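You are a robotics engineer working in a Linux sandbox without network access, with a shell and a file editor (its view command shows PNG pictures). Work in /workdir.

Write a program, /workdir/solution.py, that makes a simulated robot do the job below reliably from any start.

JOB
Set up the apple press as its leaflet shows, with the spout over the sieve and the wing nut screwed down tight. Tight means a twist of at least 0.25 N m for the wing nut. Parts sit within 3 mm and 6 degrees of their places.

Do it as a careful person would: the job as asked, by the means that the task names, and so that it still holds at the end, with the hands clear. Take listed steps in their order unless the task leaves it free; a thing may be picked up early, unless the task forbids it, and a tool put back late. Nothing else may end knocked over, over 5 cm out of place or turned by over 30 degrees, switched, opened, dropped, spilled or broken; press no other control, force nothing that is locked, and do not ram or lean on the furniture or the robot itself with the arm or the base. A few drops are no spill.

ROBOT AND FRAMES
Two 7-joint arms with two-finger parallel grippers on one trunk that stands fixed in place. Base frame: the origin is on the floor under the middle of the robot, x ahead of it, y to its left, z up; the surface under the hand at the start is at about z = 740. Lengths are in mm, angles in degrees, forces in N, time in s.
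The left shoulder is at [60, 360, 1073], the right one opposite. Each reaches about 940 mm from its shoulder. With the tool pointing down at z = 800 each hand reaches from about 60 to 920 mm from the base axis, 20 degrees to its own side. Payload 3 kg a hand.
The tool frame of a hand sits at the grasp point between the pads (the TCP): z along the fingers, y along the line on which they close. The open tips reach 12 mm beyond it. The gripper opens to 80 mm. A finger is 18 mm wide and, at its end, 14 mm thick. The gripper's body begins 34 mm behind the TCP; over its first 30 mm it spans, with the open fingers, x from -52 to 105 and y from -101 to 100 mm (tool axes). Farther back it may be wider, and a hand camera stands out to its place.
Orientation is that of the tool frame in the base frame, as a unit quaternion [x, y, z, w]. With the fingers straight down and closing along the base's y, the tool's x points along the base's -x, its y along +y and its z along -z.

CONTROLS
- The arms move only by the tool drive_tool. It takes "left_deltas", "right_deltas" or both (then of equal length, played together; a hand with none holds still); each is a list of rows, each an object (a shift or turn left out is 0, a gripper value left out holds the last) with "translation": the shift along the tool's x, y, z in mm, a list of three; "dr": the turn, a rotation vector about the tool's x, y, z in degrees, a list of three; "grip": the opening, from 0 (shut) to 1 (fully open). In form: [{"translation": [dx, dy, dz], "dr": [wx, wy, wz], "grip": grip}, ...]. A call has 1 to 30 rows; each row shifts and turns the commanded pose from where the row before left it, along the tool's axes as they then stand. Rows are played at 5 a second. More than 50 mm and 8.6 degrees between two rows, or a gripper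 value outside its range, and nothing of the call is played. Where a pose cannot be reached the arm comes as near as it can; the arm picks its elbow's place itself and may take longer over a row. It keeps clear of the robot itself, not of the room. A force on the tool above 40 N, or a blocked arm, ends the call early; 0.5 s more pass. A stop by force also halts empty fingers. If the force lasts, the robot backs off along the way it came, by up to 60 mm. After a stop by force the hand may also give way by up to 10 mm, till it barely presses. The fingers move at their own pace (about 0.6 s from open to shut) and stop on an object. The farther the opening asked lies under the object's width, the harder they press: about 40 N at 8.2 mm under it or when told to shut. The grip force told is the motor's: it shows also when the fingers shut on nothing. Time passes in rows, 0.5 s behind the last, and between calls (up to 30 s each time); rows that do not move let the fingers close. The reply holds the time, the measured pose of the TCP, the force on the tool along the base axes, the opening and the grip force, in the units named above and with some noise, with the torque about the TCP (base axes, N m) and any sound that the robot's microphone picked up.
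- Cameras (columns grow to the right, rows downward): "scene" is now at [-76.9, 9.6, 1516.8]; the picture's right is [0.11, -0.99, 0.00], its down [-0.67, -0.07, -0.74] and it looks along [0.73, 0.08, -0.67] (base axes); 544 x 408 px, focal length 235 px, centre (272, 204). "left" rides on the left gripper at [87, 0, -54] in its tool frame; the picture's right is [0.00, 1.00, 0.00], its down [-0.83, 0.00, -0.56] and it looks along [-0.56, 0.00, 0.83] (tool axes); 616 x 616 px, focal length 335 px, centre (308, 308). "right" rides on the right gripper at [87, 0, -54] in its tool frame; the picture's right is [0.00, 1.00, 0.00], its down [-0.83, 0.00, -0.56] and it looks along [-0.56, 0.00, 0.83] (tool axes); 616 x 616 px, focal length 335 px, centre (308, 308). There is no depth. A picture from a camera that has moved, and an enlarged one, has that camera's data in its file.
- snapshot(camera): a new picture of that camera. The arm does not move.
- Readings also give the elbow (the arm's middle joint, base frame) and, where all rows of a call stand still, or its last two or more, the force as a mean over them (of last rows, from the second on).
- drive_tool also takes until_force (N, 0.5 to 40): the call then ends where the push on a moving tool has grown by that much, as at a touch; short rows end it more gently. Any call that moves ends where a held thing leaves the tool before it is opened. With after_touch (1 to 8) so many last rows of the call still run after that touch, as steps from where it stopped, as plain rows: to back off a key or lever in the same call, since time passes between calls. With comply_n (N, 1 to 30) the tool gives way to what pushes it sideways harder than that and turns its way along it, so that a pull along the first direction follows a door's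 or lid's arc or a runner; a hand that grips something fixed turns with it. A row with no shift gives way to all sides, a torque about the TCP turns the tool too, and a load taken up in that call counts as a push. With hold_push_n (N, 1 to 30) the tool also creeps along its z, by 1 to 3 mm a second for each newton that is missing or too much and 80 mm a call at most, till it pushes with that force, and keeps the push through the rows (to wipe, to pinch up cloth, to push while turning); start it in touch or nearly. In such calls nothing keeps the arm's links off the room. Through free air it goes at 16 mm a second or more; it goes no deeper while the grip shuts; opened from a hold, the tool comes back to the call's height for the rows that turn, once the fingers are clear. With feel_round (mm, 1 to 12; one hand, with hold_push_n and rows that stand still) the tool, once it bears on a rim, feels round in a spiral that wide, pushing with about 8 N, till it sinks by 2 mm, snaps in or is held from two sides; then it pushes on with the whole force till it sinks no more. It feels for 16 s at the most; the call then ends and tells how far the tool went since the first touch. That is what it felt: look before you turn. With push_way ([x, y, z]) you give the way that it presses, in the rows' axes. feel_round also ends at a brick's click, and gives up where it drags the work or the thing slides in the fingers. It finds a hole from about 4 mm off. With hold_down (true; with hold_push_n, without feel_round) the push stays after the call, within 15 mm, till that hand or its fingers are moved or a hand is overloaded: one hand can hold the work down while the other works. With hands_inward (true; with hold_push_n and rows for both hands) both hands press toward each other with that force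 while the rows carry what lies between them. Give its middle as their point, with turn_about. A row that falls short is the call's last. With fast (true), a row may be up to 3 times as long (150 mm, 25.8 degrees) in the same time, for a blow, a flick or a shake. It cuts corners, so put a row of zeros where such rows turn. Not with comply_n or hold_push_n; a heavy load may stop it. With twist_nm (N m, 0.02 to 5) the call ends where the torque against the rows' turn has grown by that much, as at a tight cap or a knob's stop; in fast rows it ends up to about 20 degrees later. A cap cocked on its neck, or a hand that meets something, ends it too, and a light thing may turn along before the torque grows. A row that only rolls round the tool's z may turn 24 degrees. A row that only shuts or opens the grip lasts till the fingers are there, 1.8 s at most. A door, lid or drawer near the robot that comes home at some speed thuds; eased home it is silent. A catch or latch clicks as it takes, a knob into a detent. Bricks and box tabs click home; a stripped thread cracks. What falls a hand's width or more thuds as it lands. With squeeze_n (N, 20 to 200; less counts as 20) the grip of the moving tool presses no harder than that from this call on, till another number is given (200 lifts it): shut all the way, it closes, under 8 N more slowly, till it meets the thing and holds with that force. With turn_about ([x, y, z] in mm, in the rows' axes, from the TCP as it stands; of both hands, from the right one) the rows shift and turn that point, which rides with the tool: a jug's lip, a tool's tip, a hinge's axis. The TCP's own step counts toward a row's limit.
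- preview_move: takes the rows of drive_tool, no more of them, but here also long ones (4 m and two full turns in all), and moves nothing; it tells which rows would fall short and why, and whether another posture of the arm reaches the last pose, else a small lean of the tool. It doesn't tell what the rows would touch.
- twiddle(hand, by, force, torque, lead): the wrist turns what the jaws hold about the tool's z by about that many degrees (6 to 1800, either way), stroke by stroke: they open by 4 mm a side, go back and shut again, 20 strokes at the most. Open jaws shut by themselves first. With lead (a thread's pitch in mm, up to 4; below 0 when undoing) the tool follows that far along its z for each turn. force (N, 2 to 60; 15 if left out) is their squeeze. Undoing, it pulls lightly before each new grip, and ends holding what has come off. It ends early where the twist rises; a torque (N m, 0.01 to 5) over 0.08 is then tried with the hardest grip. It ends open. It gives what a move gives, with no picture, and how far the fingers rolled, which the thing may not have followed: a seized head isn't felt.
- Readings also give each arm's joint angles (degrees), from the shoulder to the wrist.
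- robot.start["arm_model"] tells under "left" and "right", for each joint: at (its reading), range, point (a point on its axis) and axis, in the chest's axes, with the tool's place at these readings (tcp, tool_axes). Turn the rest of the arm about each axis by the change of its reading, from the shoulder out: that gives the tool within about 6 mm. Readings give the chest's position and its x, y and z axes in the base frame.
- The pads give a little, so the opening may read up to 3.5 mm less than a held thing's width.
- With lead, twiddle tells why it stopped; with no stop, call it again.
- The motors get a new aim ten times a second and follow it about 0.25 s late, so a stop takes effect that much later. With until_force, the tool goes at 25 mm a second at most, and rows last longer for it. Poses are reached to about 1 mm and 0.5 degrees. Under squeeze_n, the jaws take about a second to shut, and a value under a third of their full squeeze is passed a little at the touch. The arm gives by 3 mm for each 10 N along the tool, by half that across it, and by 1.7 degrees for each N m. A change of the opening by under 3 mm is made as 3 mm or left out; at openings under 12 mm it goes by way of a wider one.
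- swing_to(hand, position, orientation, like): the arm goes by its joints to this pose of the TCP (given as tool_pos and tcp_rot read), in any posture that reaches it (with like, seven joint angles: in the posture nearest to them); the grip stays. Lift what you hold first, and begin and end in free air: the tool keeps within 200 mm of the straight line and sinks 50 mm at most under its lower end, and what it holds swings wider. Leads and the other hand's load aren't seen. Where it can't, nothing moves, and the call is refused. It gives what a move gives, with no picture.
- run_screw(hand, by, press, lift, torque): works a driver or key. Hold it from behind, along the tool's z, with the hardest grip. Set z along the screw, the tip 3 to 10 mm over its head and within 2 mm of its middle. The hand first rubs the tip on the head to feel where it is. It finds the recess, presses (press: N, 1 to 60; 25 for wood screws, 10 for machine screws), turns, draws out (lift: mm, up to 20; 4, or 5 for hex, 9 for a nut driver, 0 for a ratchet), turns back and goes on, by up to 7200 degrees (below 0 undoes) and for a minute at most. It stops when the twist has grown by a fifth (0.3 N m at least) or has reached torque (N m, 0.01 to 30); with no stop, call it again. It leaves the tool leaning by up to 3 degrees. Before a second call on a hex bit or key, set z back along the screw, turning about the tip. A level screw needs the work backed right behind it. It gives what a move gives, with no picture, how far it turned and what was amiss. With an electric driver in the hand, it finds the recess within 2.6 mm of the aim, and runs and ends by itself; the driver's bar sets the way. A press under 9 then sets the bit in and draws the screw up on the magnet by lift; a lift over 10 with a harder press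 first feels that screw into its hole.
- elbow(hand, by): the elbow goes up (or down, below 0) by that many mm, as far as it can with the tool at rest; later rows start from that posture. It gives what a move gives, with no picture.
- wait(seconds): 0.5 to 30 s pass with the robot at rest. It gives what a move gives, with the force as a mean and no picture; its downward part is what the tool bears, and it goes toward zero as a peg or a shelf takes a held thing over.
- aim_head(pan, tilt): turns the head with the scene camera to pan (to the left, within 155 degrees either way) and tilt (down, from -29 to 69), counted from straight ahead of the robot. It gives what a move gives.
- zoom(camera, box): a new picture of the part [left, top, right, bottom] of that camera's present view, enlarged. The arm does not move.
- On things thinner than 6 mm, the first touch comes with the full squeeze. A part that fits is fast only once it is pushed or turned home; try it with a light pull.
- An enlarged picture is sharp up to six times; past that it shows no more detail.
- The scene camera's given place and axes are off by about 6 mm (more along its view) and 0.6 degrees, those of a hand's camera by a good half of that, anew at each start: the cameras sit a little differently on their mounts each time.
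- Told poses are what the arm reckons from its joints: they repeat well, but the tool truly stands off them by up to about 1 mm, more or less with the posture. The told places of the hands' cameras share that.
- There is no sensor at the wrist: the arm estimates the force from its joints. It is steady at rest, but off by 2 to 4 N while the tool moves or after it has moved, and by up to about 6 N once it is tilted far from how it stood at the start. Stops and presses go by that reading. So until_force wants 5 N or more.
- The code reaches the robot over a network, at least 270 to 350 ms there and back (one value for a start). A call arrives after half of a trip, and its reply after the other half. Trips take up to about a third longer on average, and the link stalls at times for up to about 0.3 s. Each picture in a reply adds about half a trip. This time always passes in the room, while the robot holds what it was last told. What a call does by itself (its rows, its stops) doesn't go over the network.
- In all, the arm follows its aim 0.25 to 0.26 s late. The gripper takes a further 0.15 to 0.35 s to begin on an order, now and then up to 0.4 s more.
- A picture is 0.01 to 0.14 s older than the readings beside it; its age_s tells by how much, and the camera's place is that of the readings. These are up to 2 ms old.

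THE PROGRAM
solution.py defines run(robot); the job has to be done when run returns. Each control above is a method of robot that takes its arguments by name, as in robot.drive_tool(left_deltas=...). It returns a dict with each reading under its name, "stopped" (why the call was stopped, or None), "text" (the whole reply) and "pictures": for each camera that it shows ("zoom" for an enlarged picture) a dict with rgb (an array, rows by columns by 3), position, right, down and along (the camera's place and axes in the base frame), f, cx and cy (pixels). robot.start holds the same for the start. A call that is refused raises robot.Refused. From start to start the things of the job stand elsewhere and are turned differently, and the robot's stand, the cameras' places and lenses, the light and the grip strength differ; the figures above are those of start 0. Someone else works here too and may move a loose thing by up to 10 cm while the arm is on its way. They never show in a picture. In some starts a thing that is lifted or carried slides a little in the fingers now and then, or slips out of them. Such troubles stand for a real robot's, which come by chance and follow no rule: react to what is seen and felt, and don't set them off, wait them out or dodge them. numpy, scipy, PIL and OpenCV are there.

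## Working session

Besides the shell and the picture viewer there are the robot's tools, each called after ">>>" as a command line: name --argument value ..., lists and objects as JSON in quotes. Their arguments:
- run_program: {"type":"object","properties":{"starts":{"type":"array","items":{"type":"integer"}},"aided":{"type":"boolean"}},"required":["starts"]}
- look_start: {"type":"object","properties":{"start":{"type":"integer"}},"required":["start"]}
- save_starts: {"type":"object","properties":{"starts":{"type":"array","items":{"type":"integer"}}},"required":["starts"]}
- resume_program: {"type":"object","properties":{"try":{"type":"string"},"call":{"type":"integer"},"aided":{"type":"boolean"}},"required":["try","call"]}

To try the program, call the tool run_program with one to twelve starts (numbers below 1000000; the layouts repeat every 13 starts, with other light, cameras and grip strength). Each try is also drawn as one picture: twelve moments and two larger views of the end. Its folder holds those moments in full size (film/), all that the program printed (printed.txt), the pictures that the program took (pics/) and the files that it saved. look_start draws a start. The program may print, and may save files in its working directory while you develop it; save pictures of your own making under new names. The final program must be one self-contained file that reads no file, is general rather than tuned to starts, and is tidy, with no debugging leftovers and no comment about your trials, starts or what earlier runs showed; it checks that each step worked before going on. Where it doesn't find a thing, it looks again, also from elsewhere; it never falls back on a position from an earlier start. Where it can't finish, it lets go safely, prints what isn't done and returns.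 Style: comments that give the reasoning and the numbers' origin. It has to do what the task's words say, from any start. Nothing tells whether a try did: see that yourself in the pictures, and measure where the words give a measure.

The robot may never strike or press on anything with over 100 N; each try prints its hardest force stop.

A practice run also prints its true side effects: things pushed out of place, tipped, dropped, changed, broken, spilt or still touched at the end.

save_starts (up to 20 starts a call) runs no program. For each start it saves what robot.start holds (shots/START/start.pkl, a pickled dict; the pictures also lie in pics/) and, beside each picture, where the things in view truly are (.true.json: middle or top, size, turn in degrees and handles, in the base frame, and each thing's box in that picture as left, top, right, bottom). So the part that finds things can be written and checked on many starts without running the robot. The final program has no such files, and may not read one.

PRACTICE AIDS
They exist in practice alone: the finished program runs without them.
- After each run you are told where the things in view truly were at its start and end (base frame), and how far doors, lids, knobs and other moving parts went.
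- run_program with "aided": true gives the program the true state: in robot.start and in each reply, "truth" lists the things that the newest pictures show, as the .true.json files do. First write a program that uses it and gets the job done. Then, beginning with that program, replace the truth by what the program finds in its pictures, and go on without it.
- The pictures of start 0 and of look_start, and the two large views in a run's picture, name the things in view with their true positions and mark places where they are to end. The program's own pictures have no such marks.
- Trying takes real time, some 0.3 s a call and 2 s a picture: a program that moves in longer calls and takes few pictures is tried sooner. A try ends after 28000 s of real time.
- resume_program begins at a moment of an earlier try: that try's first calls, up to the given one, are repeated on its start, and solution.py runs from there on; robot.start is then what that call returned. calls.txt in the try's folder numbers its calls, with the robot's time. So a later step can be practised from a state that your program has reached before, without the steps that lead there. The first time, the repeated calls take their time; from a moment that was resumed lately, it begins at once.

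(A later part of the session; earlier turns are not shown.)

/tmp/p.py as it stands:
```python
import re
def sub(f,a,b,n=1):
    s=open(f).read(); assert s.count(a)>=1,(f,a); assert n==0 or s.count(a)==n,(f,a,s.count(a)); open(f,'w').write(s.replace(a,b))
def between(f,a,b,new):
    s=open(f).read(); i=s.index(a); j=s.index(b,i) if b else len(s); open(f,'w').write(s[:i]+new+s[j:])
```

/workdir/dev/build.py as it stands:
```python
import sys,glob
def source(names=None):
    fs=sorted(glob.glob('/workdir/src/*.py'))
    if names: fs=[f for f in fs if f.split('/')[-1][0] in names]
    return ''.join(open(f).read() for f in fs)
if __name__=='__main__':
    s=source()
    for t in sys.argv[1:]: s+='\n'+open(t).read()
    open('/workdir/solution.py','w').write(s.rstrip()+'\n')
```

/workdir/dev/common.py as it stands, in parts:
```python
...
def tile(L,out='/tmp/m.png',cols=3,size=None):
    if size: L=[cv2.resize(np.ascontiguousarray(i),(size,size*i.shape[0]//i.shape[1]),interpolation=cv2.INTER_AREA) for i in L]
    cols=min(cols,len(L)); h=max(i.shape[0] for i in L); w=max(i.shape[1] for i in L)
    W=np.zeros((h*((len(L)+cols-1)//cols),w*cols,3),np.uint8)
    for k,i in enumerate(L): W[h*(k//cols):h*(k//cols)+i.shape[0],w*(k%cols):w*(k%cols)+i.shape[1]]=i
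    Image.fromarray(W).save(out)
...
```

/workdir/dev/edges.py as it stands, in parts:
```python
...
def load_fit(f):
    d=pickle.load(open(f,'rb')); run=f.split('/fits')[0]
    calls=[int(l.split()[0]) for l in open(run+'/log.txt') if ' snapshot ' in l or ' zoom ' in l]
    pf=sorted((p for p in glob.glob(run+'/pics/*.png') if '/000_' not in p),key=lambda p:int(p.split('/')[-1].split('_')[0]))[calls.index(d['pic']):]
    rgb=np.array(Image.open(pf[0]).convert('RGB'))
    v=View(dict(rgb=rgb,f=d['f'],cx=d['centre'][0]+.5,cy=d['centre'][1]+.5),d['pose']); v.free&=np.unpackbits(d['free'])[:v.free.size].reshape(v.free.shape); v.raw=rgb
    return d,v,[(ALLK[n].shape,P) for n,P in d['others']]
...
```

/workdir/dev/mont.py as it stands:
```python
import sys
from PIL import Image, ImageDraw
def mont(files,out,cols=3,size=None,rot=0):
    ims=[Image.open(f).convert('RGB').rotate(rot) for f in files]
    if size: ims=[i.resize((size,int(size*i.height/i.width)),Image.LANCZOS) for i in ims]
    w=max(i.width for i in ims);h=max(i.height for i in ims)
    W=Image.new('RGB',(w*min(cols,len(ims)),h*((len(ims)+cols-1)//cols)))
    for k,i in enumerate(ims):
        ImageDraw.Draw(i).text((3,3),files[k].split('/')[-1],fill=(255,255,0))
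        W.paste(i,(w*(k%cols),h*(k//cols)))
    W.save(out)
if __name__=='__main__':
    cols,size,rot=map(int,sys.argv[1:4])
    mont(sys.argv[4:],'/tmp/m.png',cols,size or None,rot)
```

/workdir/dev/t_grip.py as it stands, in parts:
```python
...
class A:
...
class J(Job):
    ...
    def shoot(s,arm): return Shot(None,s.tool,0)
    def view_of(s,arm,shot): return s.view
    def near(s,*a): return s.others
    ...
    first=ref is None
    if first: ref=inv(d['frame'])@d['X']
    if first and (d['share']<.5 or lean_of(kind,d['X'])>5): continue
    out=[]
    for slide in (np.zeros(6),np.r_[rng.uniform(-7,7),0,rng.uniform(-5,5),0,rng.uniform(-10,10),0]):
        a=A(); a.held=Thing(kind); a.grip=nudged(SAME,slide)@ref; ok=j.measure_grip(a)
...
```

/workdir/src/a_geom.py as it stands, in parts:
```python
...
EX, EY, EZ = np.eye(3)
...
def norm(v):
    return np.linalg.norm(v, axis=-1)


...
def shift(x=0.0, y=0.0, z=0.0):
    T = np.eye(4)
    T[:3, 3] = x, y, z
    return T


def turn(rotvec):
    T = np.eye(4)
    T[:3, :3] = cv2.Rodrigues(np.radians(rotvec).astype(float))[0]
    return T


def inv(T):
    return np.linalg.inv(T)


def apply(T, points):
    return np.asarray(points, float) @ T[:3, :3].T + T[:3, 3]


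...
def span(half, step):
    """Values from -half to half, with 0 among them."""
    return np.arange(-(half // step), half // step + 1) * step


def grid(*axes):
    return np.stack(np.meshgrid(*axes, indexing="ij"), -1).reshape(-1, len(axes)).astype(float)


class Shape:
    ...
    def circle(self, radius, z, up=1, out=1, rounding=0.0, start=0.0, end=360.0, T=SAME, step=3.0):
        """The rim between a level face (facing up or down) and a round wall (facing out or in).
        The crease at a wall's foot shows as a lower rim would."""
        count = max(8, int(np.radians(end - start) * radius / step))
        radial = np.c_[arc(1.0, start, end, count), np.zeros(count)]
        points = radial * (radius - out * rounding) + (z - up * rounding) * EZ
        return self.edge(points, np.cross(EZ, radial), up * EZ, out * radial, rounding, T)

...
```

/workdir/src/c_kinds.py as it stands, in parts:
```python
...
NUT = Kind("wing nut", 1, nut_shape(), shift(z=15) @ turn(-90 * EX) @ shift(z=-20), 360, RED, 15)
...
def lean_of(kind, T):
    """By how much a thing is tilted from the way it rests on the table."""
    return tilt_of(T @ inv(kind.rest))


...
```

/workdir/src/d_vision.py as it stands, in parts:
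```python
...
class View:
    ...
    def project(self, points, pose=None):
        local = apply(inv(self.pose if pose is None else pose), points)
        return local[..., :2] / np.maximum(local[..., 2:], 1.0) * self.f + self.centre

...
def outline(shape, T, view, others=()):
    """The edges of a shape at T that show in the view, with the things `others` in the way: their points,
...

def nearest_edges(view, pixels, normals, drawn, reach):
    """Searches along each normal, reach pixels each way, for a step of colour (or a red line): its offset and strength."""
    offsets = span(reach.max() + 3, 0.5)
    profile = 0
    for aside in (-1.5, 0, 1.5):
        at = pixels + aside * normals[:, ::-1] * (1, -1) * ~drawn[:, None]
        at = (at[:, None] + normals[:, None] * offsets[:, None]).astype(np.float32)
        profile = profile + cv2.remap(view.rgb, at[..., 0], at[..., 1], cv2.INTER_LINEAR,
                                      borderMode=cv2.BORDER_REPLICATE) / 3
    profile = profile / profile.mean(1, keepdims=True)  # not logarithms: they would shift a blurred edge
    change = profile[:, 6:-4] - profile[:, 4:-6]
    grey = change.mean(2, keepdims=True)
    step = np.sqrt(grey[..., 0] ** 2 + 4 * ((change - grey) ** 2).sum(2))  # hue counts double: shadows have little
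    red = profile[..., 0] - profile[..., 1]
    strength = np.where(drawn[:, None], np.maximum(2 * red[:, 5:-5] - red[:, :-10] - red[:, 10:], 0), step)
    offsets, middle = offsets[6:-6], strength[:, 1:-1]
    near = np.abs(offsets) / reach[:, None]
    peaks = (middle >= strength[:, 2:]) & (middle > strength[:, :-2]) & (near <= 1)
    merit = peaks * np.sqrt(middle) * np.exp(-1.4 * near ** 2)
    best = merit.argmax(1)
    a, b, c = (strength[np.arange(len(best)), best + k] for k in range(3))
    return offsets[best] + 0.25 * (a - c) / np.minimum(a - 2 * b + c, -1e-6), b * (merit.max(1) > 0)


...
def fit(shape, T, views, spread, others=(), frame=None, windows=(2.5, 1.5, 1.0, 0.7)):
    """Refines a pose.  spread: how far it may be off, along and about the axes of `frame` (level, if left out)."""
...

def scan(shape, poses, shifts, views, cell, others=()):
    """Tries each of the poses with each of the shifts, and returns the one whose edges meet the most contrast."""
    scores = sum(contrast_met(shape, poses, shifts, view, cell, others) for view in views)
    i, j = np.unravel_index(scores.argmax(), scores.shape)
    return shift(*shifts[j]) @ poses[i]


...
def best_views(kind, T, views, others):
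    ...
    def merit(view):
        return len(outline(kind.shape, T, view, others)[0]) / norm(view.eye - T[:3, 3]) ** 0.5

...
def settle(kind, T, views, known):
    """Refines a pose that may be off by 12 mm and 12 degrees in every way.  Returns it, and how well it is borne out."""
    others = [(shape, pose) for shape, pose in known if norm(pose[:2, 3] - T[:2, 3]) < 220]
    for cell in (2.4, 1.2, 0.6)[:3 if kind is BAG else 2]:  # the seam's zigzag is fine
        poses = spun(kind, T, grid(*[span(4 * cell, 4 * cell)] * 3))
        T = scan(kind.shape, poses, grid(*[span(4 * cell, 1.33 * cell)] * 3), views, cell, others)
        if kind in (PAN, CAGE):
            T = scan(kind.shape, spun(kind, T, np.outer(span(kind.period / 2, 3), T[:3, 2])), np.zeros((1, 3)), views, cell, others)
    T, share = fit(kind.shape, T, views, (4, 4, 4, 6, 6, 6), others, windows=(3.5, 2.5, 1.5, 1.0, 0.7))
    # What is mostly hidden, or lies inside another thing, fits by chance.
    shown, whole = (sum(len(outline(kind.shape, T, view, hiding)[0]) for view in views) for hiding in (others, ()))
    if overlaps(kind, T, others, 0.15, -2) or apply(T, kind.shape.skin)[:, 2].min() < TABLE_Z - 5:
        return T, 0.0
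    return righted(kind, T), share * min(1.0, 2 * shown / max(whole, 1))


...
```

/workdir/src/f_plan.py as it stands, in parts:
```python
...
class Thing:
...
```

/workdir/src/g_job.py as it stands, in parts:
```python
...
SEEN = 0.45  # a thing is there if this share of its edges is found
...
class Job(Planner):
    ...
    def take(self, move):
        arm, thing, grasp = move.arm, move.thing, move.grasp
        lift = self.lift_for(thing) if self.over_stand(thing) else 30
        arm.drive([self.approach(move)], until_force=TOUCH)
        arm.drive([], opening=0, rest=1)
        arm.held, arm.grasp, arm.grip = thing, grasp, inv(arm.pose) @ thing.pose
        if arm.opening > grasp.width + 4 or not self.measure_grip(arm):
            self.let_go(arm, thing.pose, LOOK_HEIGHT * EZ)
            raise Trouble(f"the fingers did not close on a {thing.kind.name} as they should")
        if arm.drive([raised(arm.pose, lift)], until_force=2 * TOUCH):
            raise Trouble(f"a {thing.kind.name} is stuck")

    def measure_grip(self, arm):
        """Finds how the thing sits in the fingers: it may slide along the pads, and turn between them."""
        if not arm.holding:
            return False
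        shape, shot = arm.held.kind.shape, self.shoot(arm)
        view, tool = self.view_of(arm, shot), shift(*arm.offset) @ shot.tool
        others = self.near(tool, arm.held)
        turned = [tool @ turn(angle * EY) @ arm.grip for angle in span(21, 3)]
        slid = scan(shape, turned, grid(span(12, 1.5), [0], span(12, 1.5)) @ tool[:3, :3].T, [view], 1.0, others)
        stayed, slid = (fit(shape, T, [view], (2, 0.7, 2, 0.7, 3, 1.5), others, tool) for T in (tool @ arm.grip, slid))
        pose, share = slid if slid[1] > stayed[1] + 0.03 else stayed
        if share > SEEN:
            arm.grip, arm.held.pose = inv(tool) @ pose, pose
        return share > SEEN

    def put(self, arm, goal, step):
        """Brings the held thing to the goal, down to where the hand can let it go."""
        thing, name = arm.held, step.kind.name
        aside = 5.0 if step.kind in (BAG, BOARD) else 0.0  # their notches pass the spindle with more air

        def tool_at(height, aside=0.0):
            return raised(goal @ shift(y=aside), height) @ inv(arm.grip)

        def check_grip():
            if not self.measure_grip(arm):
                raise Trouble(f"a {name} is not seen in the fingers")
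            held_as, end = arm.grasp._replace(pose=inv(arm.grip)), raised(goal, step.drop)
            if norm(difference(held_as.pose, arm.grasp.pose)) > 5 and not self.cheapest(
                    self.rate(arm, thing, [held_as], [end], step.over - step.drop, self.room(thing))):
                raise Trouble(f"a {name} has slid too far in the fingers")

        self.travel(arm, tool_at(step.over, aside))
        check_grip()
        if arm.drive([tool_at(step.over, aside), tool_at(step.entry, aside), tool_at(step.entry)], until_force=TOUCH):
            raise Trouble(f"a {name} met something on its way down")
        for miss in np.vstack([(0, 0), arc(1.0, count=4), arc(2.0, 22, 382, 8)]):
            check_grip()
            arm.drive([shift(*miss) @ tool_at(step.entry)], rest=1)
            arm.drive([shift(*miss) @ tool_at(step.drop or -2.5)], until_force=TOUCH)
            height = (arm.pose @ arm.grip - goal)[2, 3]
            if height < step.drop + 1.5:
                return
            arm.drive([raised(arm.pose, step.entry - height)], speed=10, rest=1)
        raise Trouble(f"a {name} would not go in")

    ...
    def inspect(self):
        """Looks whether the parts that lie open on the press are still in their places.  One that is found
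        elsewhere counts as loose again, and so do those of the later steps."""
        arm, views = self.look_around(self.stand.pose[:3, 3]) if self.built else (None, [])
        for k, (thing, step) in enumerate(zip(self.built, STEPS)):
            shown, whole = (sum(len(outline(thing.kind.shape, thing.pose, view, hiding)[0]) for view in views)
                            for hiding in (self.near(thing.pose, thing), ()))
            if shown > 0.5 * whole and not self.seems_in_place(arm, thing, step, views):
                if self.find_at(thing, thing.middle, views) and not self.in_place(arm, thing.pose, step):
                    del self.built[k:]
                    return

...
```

```bash
sleep 20; cat /tmp/a.txt; cd /workdir/runs; python3 /workdir/dev/mont.py 3 616 0 022_start10/fits/0082_pan.jpg 022_start10/fits/0085_pan.jpg 022_start3/fits/0086_pan.jpg; python3 ../dev/lg.py 022_start3 76 93 1 | cut -c1-150
```

```text
board still 21 median [0.3 0.5] p90 [1.4 1.1]
board slid  21 median [0.3 0.7] p90 [2.8 4.7] 10:0196(7,8) 3:0173(3,5) 3:0175(3,5)
block still 45 median [0.1 0.2] p90 [0.4 0.6] 3:0255(2,0) 3:0257(15,18) 3:0307(17,18)
block slid  45 median [0.2 0.3] p90 [8.4 8.2] 0:0376(19,26) 0:0406(17,0) 0:0409(8,11) 0:0411(9,13) 10:0257(13,15) 3:0255(3,1) 3:0257(15,18) 3:0307(2,4) 3:0309(2,0)
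plate still 9 median [0.1 0.1] p90 [0.1 0.1]
plate slid  9 median [0.1 0.1] p90 [0.1 0.2]
nut still 14 median [0.6 0.4] p90 [0.9 1.1]
nut slid  14 median [2.3 1.1] p90 [6.6 3.8] 0:0457(7,3) 0:0461(3,4) 0:0463(3,1) 0:0467(7,4) 3:0375(5,3) 3:0379(3,1) 3:0381(3,1)
# 022_start3
 76 fit sieve share=0.92 d=[-0.17 0. -0.08 0.19 0.28 0. ] at=[696.36 119.88 789.61] yaw=-179.7 tilt=0.3
 verdict sieve True [ 0.1 0. -0.1] 0.0 0.3
76 == take drip pan left g1 cost=1.0 from [708.38 351.28 739.91] yaw 173 to [593.73 119.38 819.99] yaw 0 cpu=22
 78 fit pan share=0.54 d=[ 0.56 0.21 -0.04 -0. -0. -0.18] at=[707.45 351.48 739.88] yaw=172.4 tilt=0.0
 82 fit pan share=0.60 d=[ 1.31 -1.68 0.45 1.12 0.91 0.24] at=[706.3 350.19 738.93] yaw=171.9 tilt=1.5
 82 fit pan share=0.85 d=[-1.1 -0.78 0.13 -0.22 0.01 -0.1 ] at=[709.42 350.68 736.97] yaw=172.6 tilt=0.1
83 == put [593.73 119.38 819.99] 0.3
 86 fit pan share=0.83 d=[ 0.55 -0.19 0.52 0.2 0.42 0. ] at=[ 594.28 118.91 1034.89] yaw=0.2 tilt=0.8
 86 fit pan share=0.79 d=[ 1.06 0.49 -0.42 -0.2 0.27 -0.36] at=[ 593.19 118.24 1034.61] yaw=0.7 tilt=0.6
 88 fit pan share=0.83 d=[-0.11 0.11 0.08 -0.11 -0.03 -0.04] at=[ 594.19 119.83 1012.18] yaw=0.3 tilt=0.1
 88 fit pan share=0.80 d=[ 2.14 0.65 -1. -0.41 -0.13 -0.34] at=[ 593.35 119.28 1011.98] yaw=0.7 tilt=0.3
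 93 fit pan share=0.74 d=[-1.48 -0.76 -1.97 -0.1 0.65 -0.32] at=[592.25 118.62 818.02] yaw=-0.0 tilt=0.7
93 !! verdict drip pan False [-1.4 -0.8 -2.1] -0.3 0.7
93 TROUBLE advance a drip pan does not seem to be in its place
93 == recover
93 == search drip pan
```

View /tmp/m.png

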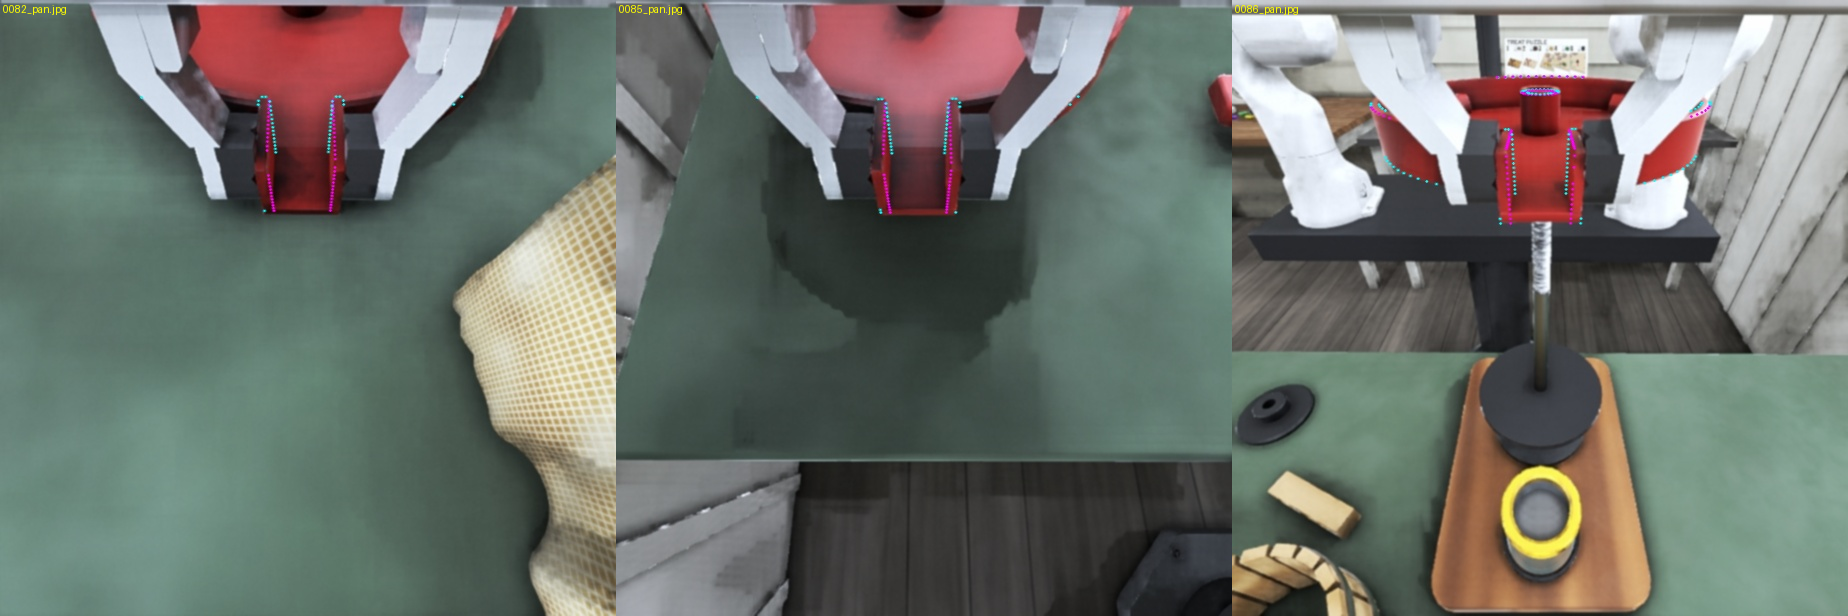

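```bash
cd /workdir; python3 dev/lg.py 022_start0 450 486 2 | grep -v "err\|fit.*" | cut -c1-130; for s in 0 3 10; do  grep -A200 "== take wing" runs/022_start$s/log.txt | grep "fit nut" | head -17 | awk 'NR<3||NR%2==0' | cut -c1-140; echo; done
```

```text
# 022_start0
 verdict pressure plate True [-0.3 0.4 -0.4] 0.0 0.9
450 == take wing nut left g21 cost=0.5 from [500.08 456.43 755.02] yaw -94 to [687.2 26.9 996.99] yaw -14 cpu=342
 451 t=1275 r n=16 p=[449.9,-400.1,1109.0] F=[-0.9,0.3,-0.8] o=39.6
 452 t=1279 l n=18 p=[529.5,486.9,847.9] F=[3.6,-0.1,-0.5] o=37.4
 454 t=1284 l n=3 u p=[528.9,484.6,762.0] F=[1.5,-0.8,0.7] o=37.4
 455 t=1285 l n=1 u p=[529.3,485.3,758.2] F=[0.8,-0.9,1.1] o=37.4
 456 t=1287 l n=1 p=[529.3,485.3,758.1] F=[2.1,-0.2,1.5] o=27.0
 458 t=1289 l n=1 {'until_force': 14.0} p=[529.3,485.1,788.1] F=[3.2,0.2,-3.2] o=27.0
458 == put [687.2 26.9 996.99] -13.7
 459 t=1295 l n=20 p=[661.0,31.2,1060.6] F=[5.4,1.7,0.9] o=27.0
 460 t=1297 elbow l n=0 {'hand': 'left','by': 145.66197288432818} p=[660.6,30.7,1061.1] F=[4.3,0.1,1.1] o=27.0
 462 t=1300 l n=3 u p=[662.5,31.0,1036.5] F=[3.8,0.0,0.2] o=27.0
 464 t=1302 l n=2 p=[663.5,31.2,1035.9] F=[3.7,0.1,-0.9] o=27.0
 465 t=1303 l n=1 u p=[663.6,31.3,1032.7] F=[4.0,-0.3,1.9] o=27.0 STOP1 the force on the tool 
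 466 t=1305 l n=2 p=[663.2,31.7,1036.6] F=[3.1,0.8,-0.1] o=27.0
 468 t=1306 l n=2 p=[664.5,30.8,1036.1] F=[3.7,0.5,-0.2] o=27.0
 469 t=1308 l n=1 u p=[664.1,31.0,1032.6] F=[2.8,1.7,3.0] o=27.0 STOP1 the force on the tool 
 470 t=1309 l n=2 p=[664.3,31.1,1035.5] F=[3.6,1.2,2.2] o=27.0
 472 t=1311 l n=2 p=[664.3,32.2,1036.4] F=[4.6,1.2,0.2] o=27.0
 473 t=1312 l n=1 u p=[664.3,32.3,1032.5] F=[4.2,2.0,0.5] o=27.0 STOP1 the force on the tool 
 474 t=1314 l n=2 p=[664.4,32.3,1035.4] F=[3.9,0.4,-1.7] o=27.0
 476 t=1315 l n=2 p=[652.4,30.9,1038.9] F=[5.2,1.1,0.2] o=27.0
 477 t=1317 l n=1 u p=[652.8,30.8,1031.7] F=[3.6,-0.1,-0.3] o=27.0 STOP1 the force on the tool 
 478 t=1318 l n=2 p=[652.6,30.4,1038.7] F=[4.2,2.3,-1.3] o=27.0
 480 t=1320 l n=2 p=[654.0,30.3,1038.4] F=[4.3,1.8,0.9] o=27.0
 481 t=1322 l n=1 u p=[654.8,30.4,1024.0] F=[5.4,1.2,2.4] o=27.0 STOP1 the force on the tool 
 482 t=1324 l n=2 p=[653.7,29.7,1024.0] F=[2.7,0.6,2.9] o=37.0
 483 t=1326 l n=2 u p=[629.3,-14.7,1026.2] F=[2.2,1.9,1.9] o=37.0
 verdict wing nut True [ 0.4 -0.3 -0.1] -14.6 0.4
484 == screw
 485 t=1331 l n=16 p=[688.3,27.0,1059.9] F=[1.9,-0.6,1.4] o=41.8
     fit nut share=0.80 d=[-0.32 -0.87 -0.    0.   -0.    0.15] at=[499.75 455.56 755.01] yaw=-93.7 tilt=90.0
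     fit nut share=0.85 d=[ 0.48 -0.17 -0.15 -0.34 -0.14  0.6 ] at=[499.61 456.05 754.93] yaw=-94.2 tilt=89.6
     fit nut share=0.90 d=[ 1.82 -0.25 -1.12  0.23 -0.04  0.76] at=[ 685.56   26.75 1035.95] yaw=-13.5 tilt=0.7
     fit nut share=0.96 d=[ 0.92 -0.21 -0.72  0.38 -0.12  0.36] at=[ 686.41   27.28 1012.19] yaw=-13.8 tilt=0.6
     fit nut share=0.96 d=[ 0.35 -0.09 -0.35  0.44  0.04  0.04] at=[ 687.01   27.37 1012.19] yaw=-13.6 tilt=0.5
     fit nut share=0.94 d=[ 0.28 -0.05 -0.13  0.3   0.2  -0.07] at=[ 687.9    26.69 1011.72] yaw=-13.3 tilt=0.3
     fit nut share=0.90 d=[-0.2  -0.07 -0.53  0.35 -0.65  0.02] at=[ 687.39   27.49 1011.41] yaw=-14.3 tilt=0.6
     fit nut share=0.94 d=[0.09 0.22 0.07 0.21 0.11 0.16] at=[ 686.07   27.07 1012.46] yaw=-13.7 tilt=0.3
     fit nut share=0.87 d=[ 0.51 -0.11 -0.11  0.42 -0.16  0.36] at=[687.71  26.8  996.88] yaw=-13.4 tilt=0.4

     fit nut share=0.79 d=[ 0.49 -0.24  0.01 -0.   -0.   -0.61] at=[635.36 541.73 755.01] yaw=-30.2 tilt=90.0
     fit nut share=0.77 d=[-0.28 -0.19  0.28 -0.24 -0.62 -0.14] at=[635.49 541.17 754.87] yaw=-29.9 tilt=90.1
     fit nut share=0.84 d=[-1.1   0.17  0.47 -0.39 -0.36 -0.08] at=[ 594.74  121.18 1036.75] yaw=30.1 tilt=0.1
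     fit nut share=0.84 d=[-0.25  0.09  0.19 -0.17 -0.03 -0.08] at=[ 594.14  119.45 1011.94] yaw=30.0 tilt=0.3
     fit nut share=0.85 d=[ 0.06  0.03  0.06 -0.29  0.28  0.25] at=[ 593.25  119.05 1010.87] yaw=30.6 tilt=0.4
     fit nut share=0.85 d=[ 1.28  0.67 -0.51  0.36  0.32  1.12] at=[595.01 120.06 996.48] yaw=31.4 tilt=0.5
     fit nut share=0.86 d=[-0.28  0.31 -0.77 -0.   -0.   -0.51] at=[594.52 119.87 994.8 ] yaw=-169.8 tilt=0.0
     fit nut share=0.85 d=[-0.33  0.26 -1.16 -0.   -0.   -0.19] at=[594.47 119.81 992.74] yaw=-172.1 tilt=0.0
     fit nut share=0.85 d=[ 0.04  0.22 -0.72 -0.    0.    0.01] at=[594.84 119.77 991.42] yaw=-172.8 tilt=0.0

     fit nut share=0.88 d=[-0.3  -0.43  0.    0.   -0.    0.03] at=[562.97 456.98 755.03] yaw=-90.1 tilt=90.0
     fit nut share=0.89 d=[-0.58  0.38  0.18 -0.16  0.67  0.34] at=[563.02 457.45 754.91] yaw=-90.4 tilt=90.3
     fit nut share=0.93 d=[ 0.04 -0.03  0.47 -0.31 -0.71 -0.51] at=[ 608.85   55.8  1038.03] yaw=155.2 tilt=0.3
     fit nut share=0.92 d=[ 0.07  0.01 -0.06 -0.17 -0.   -0.1 ] at=[ 607.05   54.7  1012.77] yaw=154.5 tilt=0.3
     fit nut share=0.90 d=[ 0.06 -1.38 -0.55  0.82 -0.22  1.31] at=[606.83  53.6  996.48] yaw=155.5 tilt=0.9
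     fit nut share=0.82 d=[ 0.74  0.28 -0.68  0.   -0.   -0.91] at=[607.51  55.26 994.98] yaw=8.8 tilt=0.0
     fit nut share=0.79 d=[ 0.7   0.41 -0.8   0.   -0.   -0.6 ] at=[607.47  55.39 993.25] yaw=8.8 tilt=0.0
     fit nut share=0.82 d=[ 0.48  0.25 -0.55  0.   -0.   -0.63] at=[607.24  55.23 991.95] yaw=8.2 tilt=0.0
     fit nut share=0.85 d=[-0.42  0.24 -0.37  0.    0.   -0.73] at=[606.35  55.22 990.64] yaw=6.0 tilt=0.0
```

```bash
cd /workdir; grep -A75 "== take wing" runs/022_start0/log.txt | grep "fit nut\|snapshot" | cut -c1-130 | sed -n 3,26p; cat > /tmp/t.py <<'E'
__name__='x'; exec(open('/workdir/dev/edges.py').read())
L=[]
for n in ('0457_nut','0463_nut','0471_nut','0475_nut','0475_nutb','0479_nut'):
    d,v,o=load_fit(f'/workdir/runs/022_start0/fits/{n}.pkl'); 
    im=cv2.resize(v.raw,None,fx=2,fy=2,interpolation=cv2.INTER_CUBIC)
    for p in (v.project(outline(NUT.shape,d['X'],v,o)[0])+.5)*2-.5: cv2.circle(im,tuple((p*16).astype(int)),20,(0,255,255),-1,cv2.LINE_AA,4)
    L.append(im[::-1,::-1][0:600,320:920])
tile(L,cols=3)
E
python3 /tmp/t.py
```

```text
 457 snapshot left 
     fit nut share=0.85 d=[ 0.48 -0.17 -0.15 -0.34 -0.14  0.6 ] at=[499.61 456.05 754.93] yaw=-94.2 tilt=89.6
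     fit nut share=0.90 d=[-0.38  0.14 -0.6   0.5  -1.58  0.4 ] at=[501.83 460.5  753.24] yaw=-94.3 tilt=88.9
 461 snapshot left 
     fit nut share=0.90 d=[ 1.82 -0.25 -1.12  0.23 -0.04  0.76] at=[ 685.56   26.75 1035.95] yaw=-13.5 tilt=0.7
     fit nut share=0.73 d=[ 2.85 -0.06 -2.23 -0.55 -0.53  0.38] at=[ 696.89   22.77 1032.11] yaw=-19.8 tilt=1.6
 463 snapshot left 
     fit nut share=0.96 d=[ 0.92 -0.21 -0.72  0.38 -0.12  0.36] at=[ 686.41   27.28 1012.19] yaw=-13.8 tilt=0.6
     fit nut share=0.94 d=[ 0.6   0.06 -1.16  0.13 -0.39  0.06] at=[ 688.5    27.16 1011.81] yaw=-14.1 tilt=0.2
 467 snapshot left 
     fit nut share=0.96 d=[ 0.35 -0.09 -0.35  0.44  0.04  0.04] at=[ 687.01   27.37 1012.19] yaw=-13.6 tilt=0.5
     fit nut share=0.94 d=[-1.7   0.41 -0.11  0.11 -1.1   0.37] at=[ 693.73   24.95 1010.44] yaw=-17.7 tilt=1.3
 471 snapshot left 
     fit nut share=0.94 d=[ 0.28 -0.05 -0.13  0.3   0.2  -0.07] at=[ 687.9    26.69 1011.72] yaw=-13.3 tilt=0.3
     fit nut share=0.94 d=[-0.45  0.44 -0.92  0.19 -1.7   0.21] at=[ 696.21   23.8  1009.5 ] yaw=-18.1 tilt=1.6
 475 snapshot left 
     fit nut share=0.90 d=[-0.2  -0.07 -0.53  0.35 -0.65  0.02] at=[ 687.39   27.49 1011.41] yaw=-14.3 tilt=0.6
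     fit nut share=0.94 d=[ 1.6   0.46 -0.52 -0.25  0.55 -0.01] at=[ 696.9    24.71 1008.93] yaw=-19.1 tilt=1.5
 479 snapshot left 
     fit nut share=0.94 d=[0.09 0.22 0.07 0.21 0.11 0.16] at=[ 686.07   27.07 1012.46] yaw=-13.7 tilt=0.3
     fit nut share=0.94 d=[0.09 0.22 0.07 0.21 0.11 0.16] at=[ 686.07   27.07 1012.46] yaw=-13.7 tilt=0.3
 484 snapshot left 
     fit nut share=0.87 d=[ 0.51 -0.11 -0.11  0.42 -0.16  0.36] at=[687.71  26.8  996.88] yaw=-13.4 tilt=0.4
 486 snapshot left 
```

View /tmp/m.png

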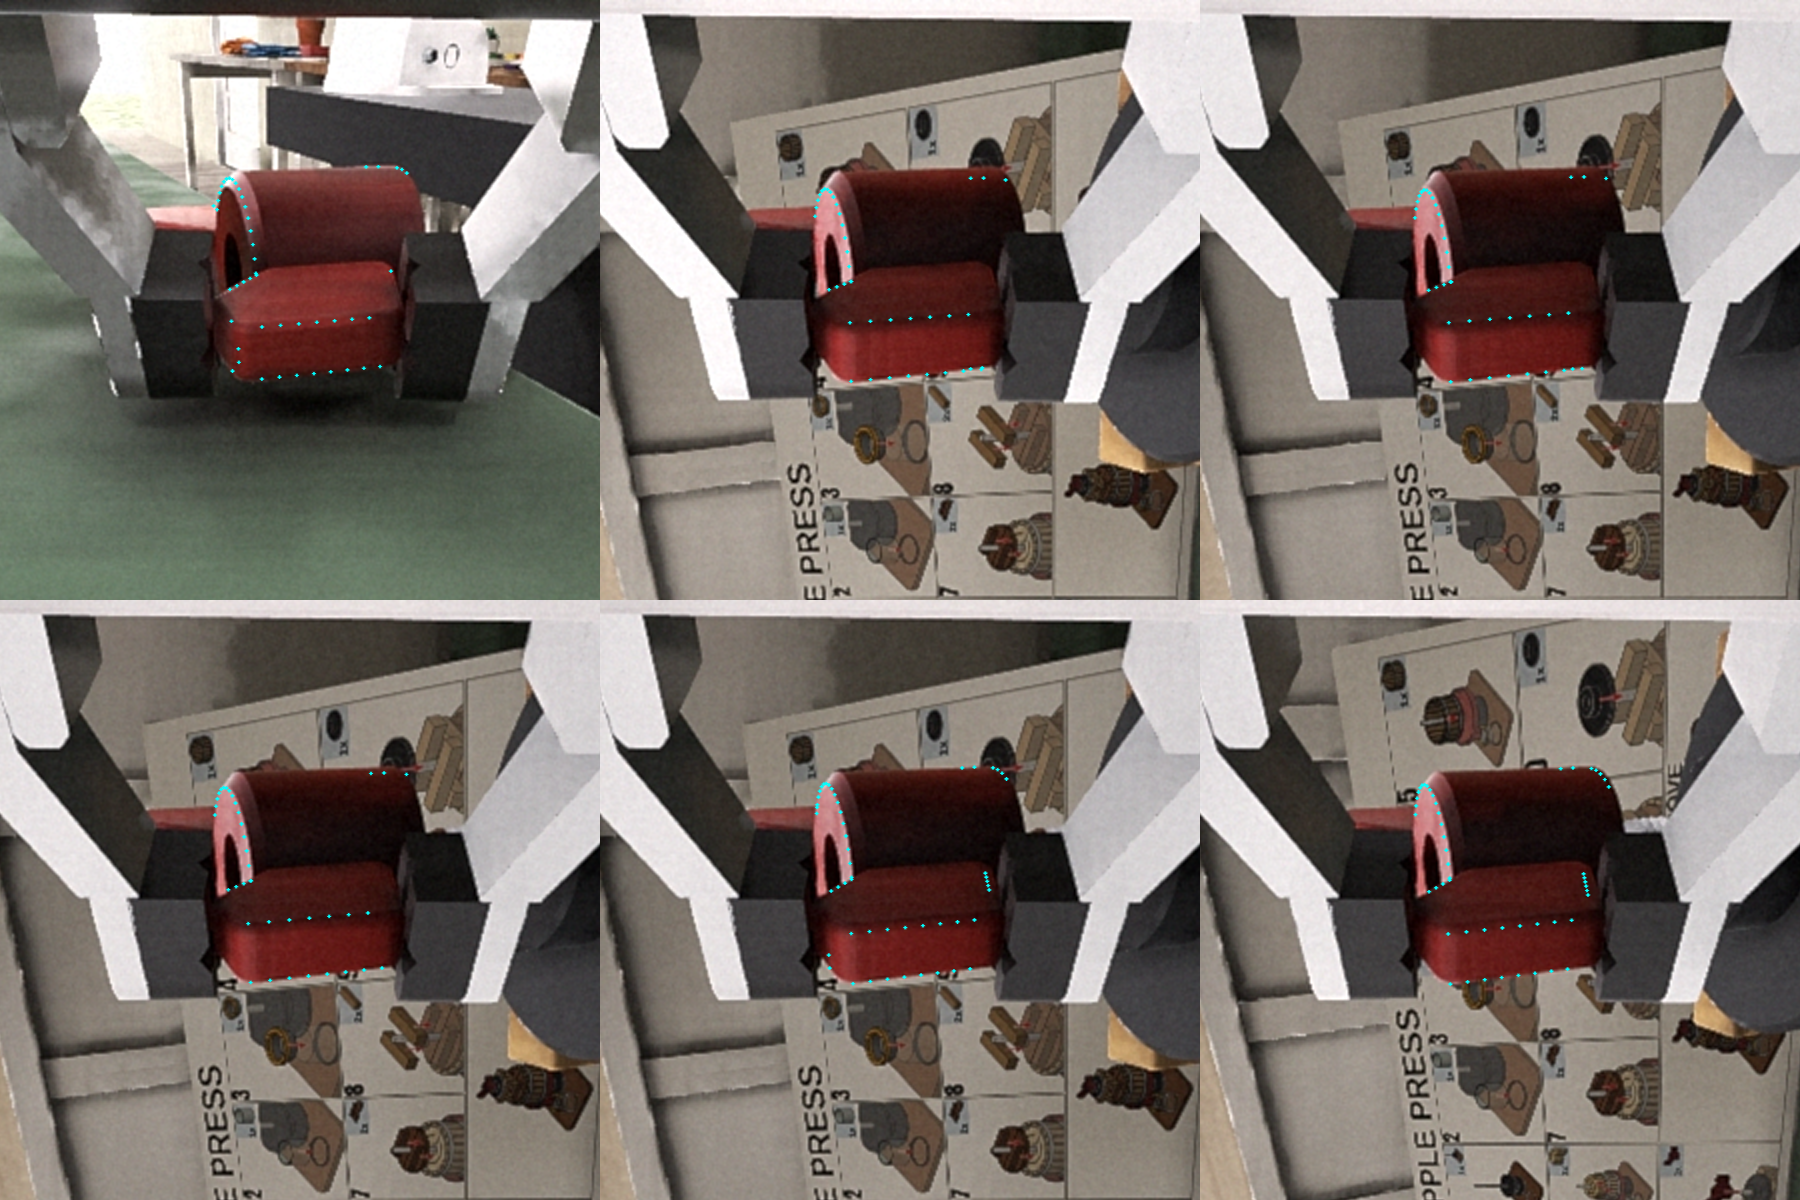

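```bash
cd /workdir; cat > /tmp/e.py <<'E'
import sys; sys.path.insert(0,'/workdir/dev')
from p import *
G='/workdir/src/g_job.py'; D='/workdir/src/d_vision.py'
between(G,'    def measure_grip','    def put(','''    def measure_grip(self, arm, closed_now=False):
        """Finds how the thing sits in the fingers, and tells whether it is seen there.  One picture says little
        about its distance, so the pose that was measured on the table counts until the picture plainly differs."""
        if not arm.holding:
            return False
        shape, shot = arm.held.kind.shape, self.shoot(arm)
        view, tool = self.view_of(arm, shot), shift(*arm.offset) @ shot.tool
        others = self.near(tool, arm.held)
        # Closing centres a thing and squares it to the pads; after that it can only slide and turn between them.
        spread = (0.12, 0.7, 0.12, 0.5, 0.2, 0.7) if closed_now else (0.12, 0.1, 0.12, 0.1, 0.3, 0.1)
        pose, share = fit(shape, tool @ arm.grip, [view], spread, others, tool)
        if share < 0.8:
            angles, slides = span(21, 3), grid(span(12, 1.5), [0], span(12, 1.5))
            slid = scan(shape, [tool @ turn(angle * EY) @ arm.grip for angle in angles], slides @ tool[:3, :3].T, [view], 1.0,
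                        others, 0.002 * np.abs(angles)[:, None] + 0.004 * norm(slides))
            slid, better = fit(shape, slid, [view], (1, 0.3, 1, 0.3, 2, 0.3), others, tool)
            better *= min(1.0, edge_count(shape, slid, [view], others) / max(edge_count(shape, pose, [view], others), 1) + 0.2)
            if better > share + 0.15:
                pose, share = slid, better
        if share > SEEN:
            arm.grip, arm.held.pose = inv(tool) @ pose, pose
        return share > SEEN

''')
sub(G,"or not self.measure_grip(arm):\n            self.let_go","or not self.measure_grip(arm, True):\n            self.let_go")
sub(G,'''            shown, whole = (sum(len(outline(thing.kind.shape, thing.pose, view, hiding)[0]) for view in views)
                            for hiding in (self.near(thing.pose, thing), ()))
''','''            shown, whole = (edge_count(thing.kind.shape, thing.pose, views, hiding) for hiding in (self.near(thing.pose, thing), ()))
''')
sub(D,'''def nearest_edges(''','''def edge_count(shape, T, views, others=()):
    return sum(len(outline(shape, T, view, others)[0]) for view in views)


def nearest_edges(''')
sub(D,"(sum(len(outline(kind.shape, T, view, hiding)[0]) for view in views) for hiding in (others, ()))","(edge_count(kind.shape, T, views, hiding) for hiding in (others, ()))")
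sub(D,"len(outline(kind.shape, T, view, others)[0]) / norm","edge_count(kind.shape, T, [view], others) / norm")
sub(D,"def scan(shape, poses, shifts, views, cell, others=()):","def scan(shape, poses, shifts, views, cell, others=(), handicap=0.0):")
sub(D,"for view in views)\n    i, j = np.unravel_index(scores.argmax(), scores.shape)\n    return shift(*shifts[j])","for view in views) - handicap\n    i, j = np.unravel_index(scores.argmax(), scores.shape)\n    return shift(*shifts[j])")
T='/workdir/dev/t_grip.py'
sub(T,"    if first: ref=inv(d['frame'])@d['X']\n","""    if first:
        a=A(); a.held=Thing(kind); a.grip=inv(d['frame'])@d['T']; ok=j.measure_grip(a,True); ref=a.grip; m=kind.shape.middle
        FIRST.setdefault(name,[]).append(f"{norm(apply(d['frame']@ref,m)-apply(d['T'],m)):.1f}{'' if ok else '!'}")
""")
sub(T,"R={}","R={}; FIRST={}")
sub(T,"    if first and (d['share']<.5 or lean_of(kind,d['X'])>5): continue\n","    if first: continue\n")
open(T,'a').write("for n in FIRST: print(n,*FIRST[n])\n")
E
python3 /tmp/e.py; export OMP_NUM_THREADS=1; python3 dev/t_grip.py block board nut plate > /tmp/a.txt 2>&1 & python3 dev/t_grip.py beaker sieve pan cage bag; wait; cat /tmp/a.txt
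```

```text
beaker still 6 median [0.1 0. ] p90 [0.1 0.1]
beaker slid  6 median [0.7 0.2] p90 [1.  0.2]
sieve still 6 median [0.1 0.2] p90 [0.1 0.2]
sieve slid  6 median [0.7 0.5] p90 [1.  0.9]
cage still 7 median [0.1 0.1] p90 [0.1 0.2]
cage slid  7 median [0.8 0.6] p90 [0.9 0.6]
pan still 11 median [0.3 0.2] p90 [0.7 0.5]
pan slid  11 median [1.1 0.5] p90 [8.3 0.7] 0:0168(26,15) 0:0227(6,1) 3:0086(3,1) 3:0088(8,0)
bag still 14 median [0.1 0.1] p90 [0.1 0.1] 10:0148(3,2)
bag slid  14 median [1.  0.6] p90 [4.4 4.7] 0:0259(5,3) 0:0277(4,6) 10:0148(3,2) 3:0143!(5,5)
beaker 0.6 0.4 0.6
sieve 0.4 0.8 0.4
cage 2.1 2.0 1.5 2.5
pan 1.6 0.6 1.1 1.0 0.5 0.4 0.6 1.0
bag 0.1 0.5 0.3 0.4 0.2 0.4 0.2 0.3
board still 14 median [0.1 0.2] p90 [0.2 0.3]
board slid  14 median [0.6 0.4] p90 [2.1 2.1] 3:0173(3,3) 3:0175(3,3)
block still 30 median [0.1 0.1] p90 [0.2 0.2] 3:0307(17,18)
block slid  30 median [1.1 0.7] p90 [7.4 7.4] 0:0357(4,3) 0:0374!(8,3) 0:0376!(5,7) 0:0411(7,9) 10:0215(1,4) 10:0260(19,26) 10:0276(2,0) 3:0208(4,4) 3:0210(2,3) 3:0257!(7,7) 3:0307(19,28) 3:0343(2,5)
plate still 6 median [0.2 0.3] p90 [0.2 0.5]
plate slid  6 median [0.3 0.5] p90 [0.4 0.9]
nut still 11 median [0.1 0.1] p90 [0.3 0.2]
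nut slid  11 median [1.8 1. ] p90 [3.8 3.1] 0:0461(3,1) 0:0463(3,1) 0:0467(4,1) 3:0385(7,3)
board 0.1 0.2 0.7 0.2 0.6 0.9 0.3
block 0.4 0.1 0.6 0.5 0.1 0.3 0.1 0.1 0.0 0.1 0.5 0.2 0.3 0.0 0.3
plate 0.2 0.5 0.3
nut 0.2 0.3 0.2
```

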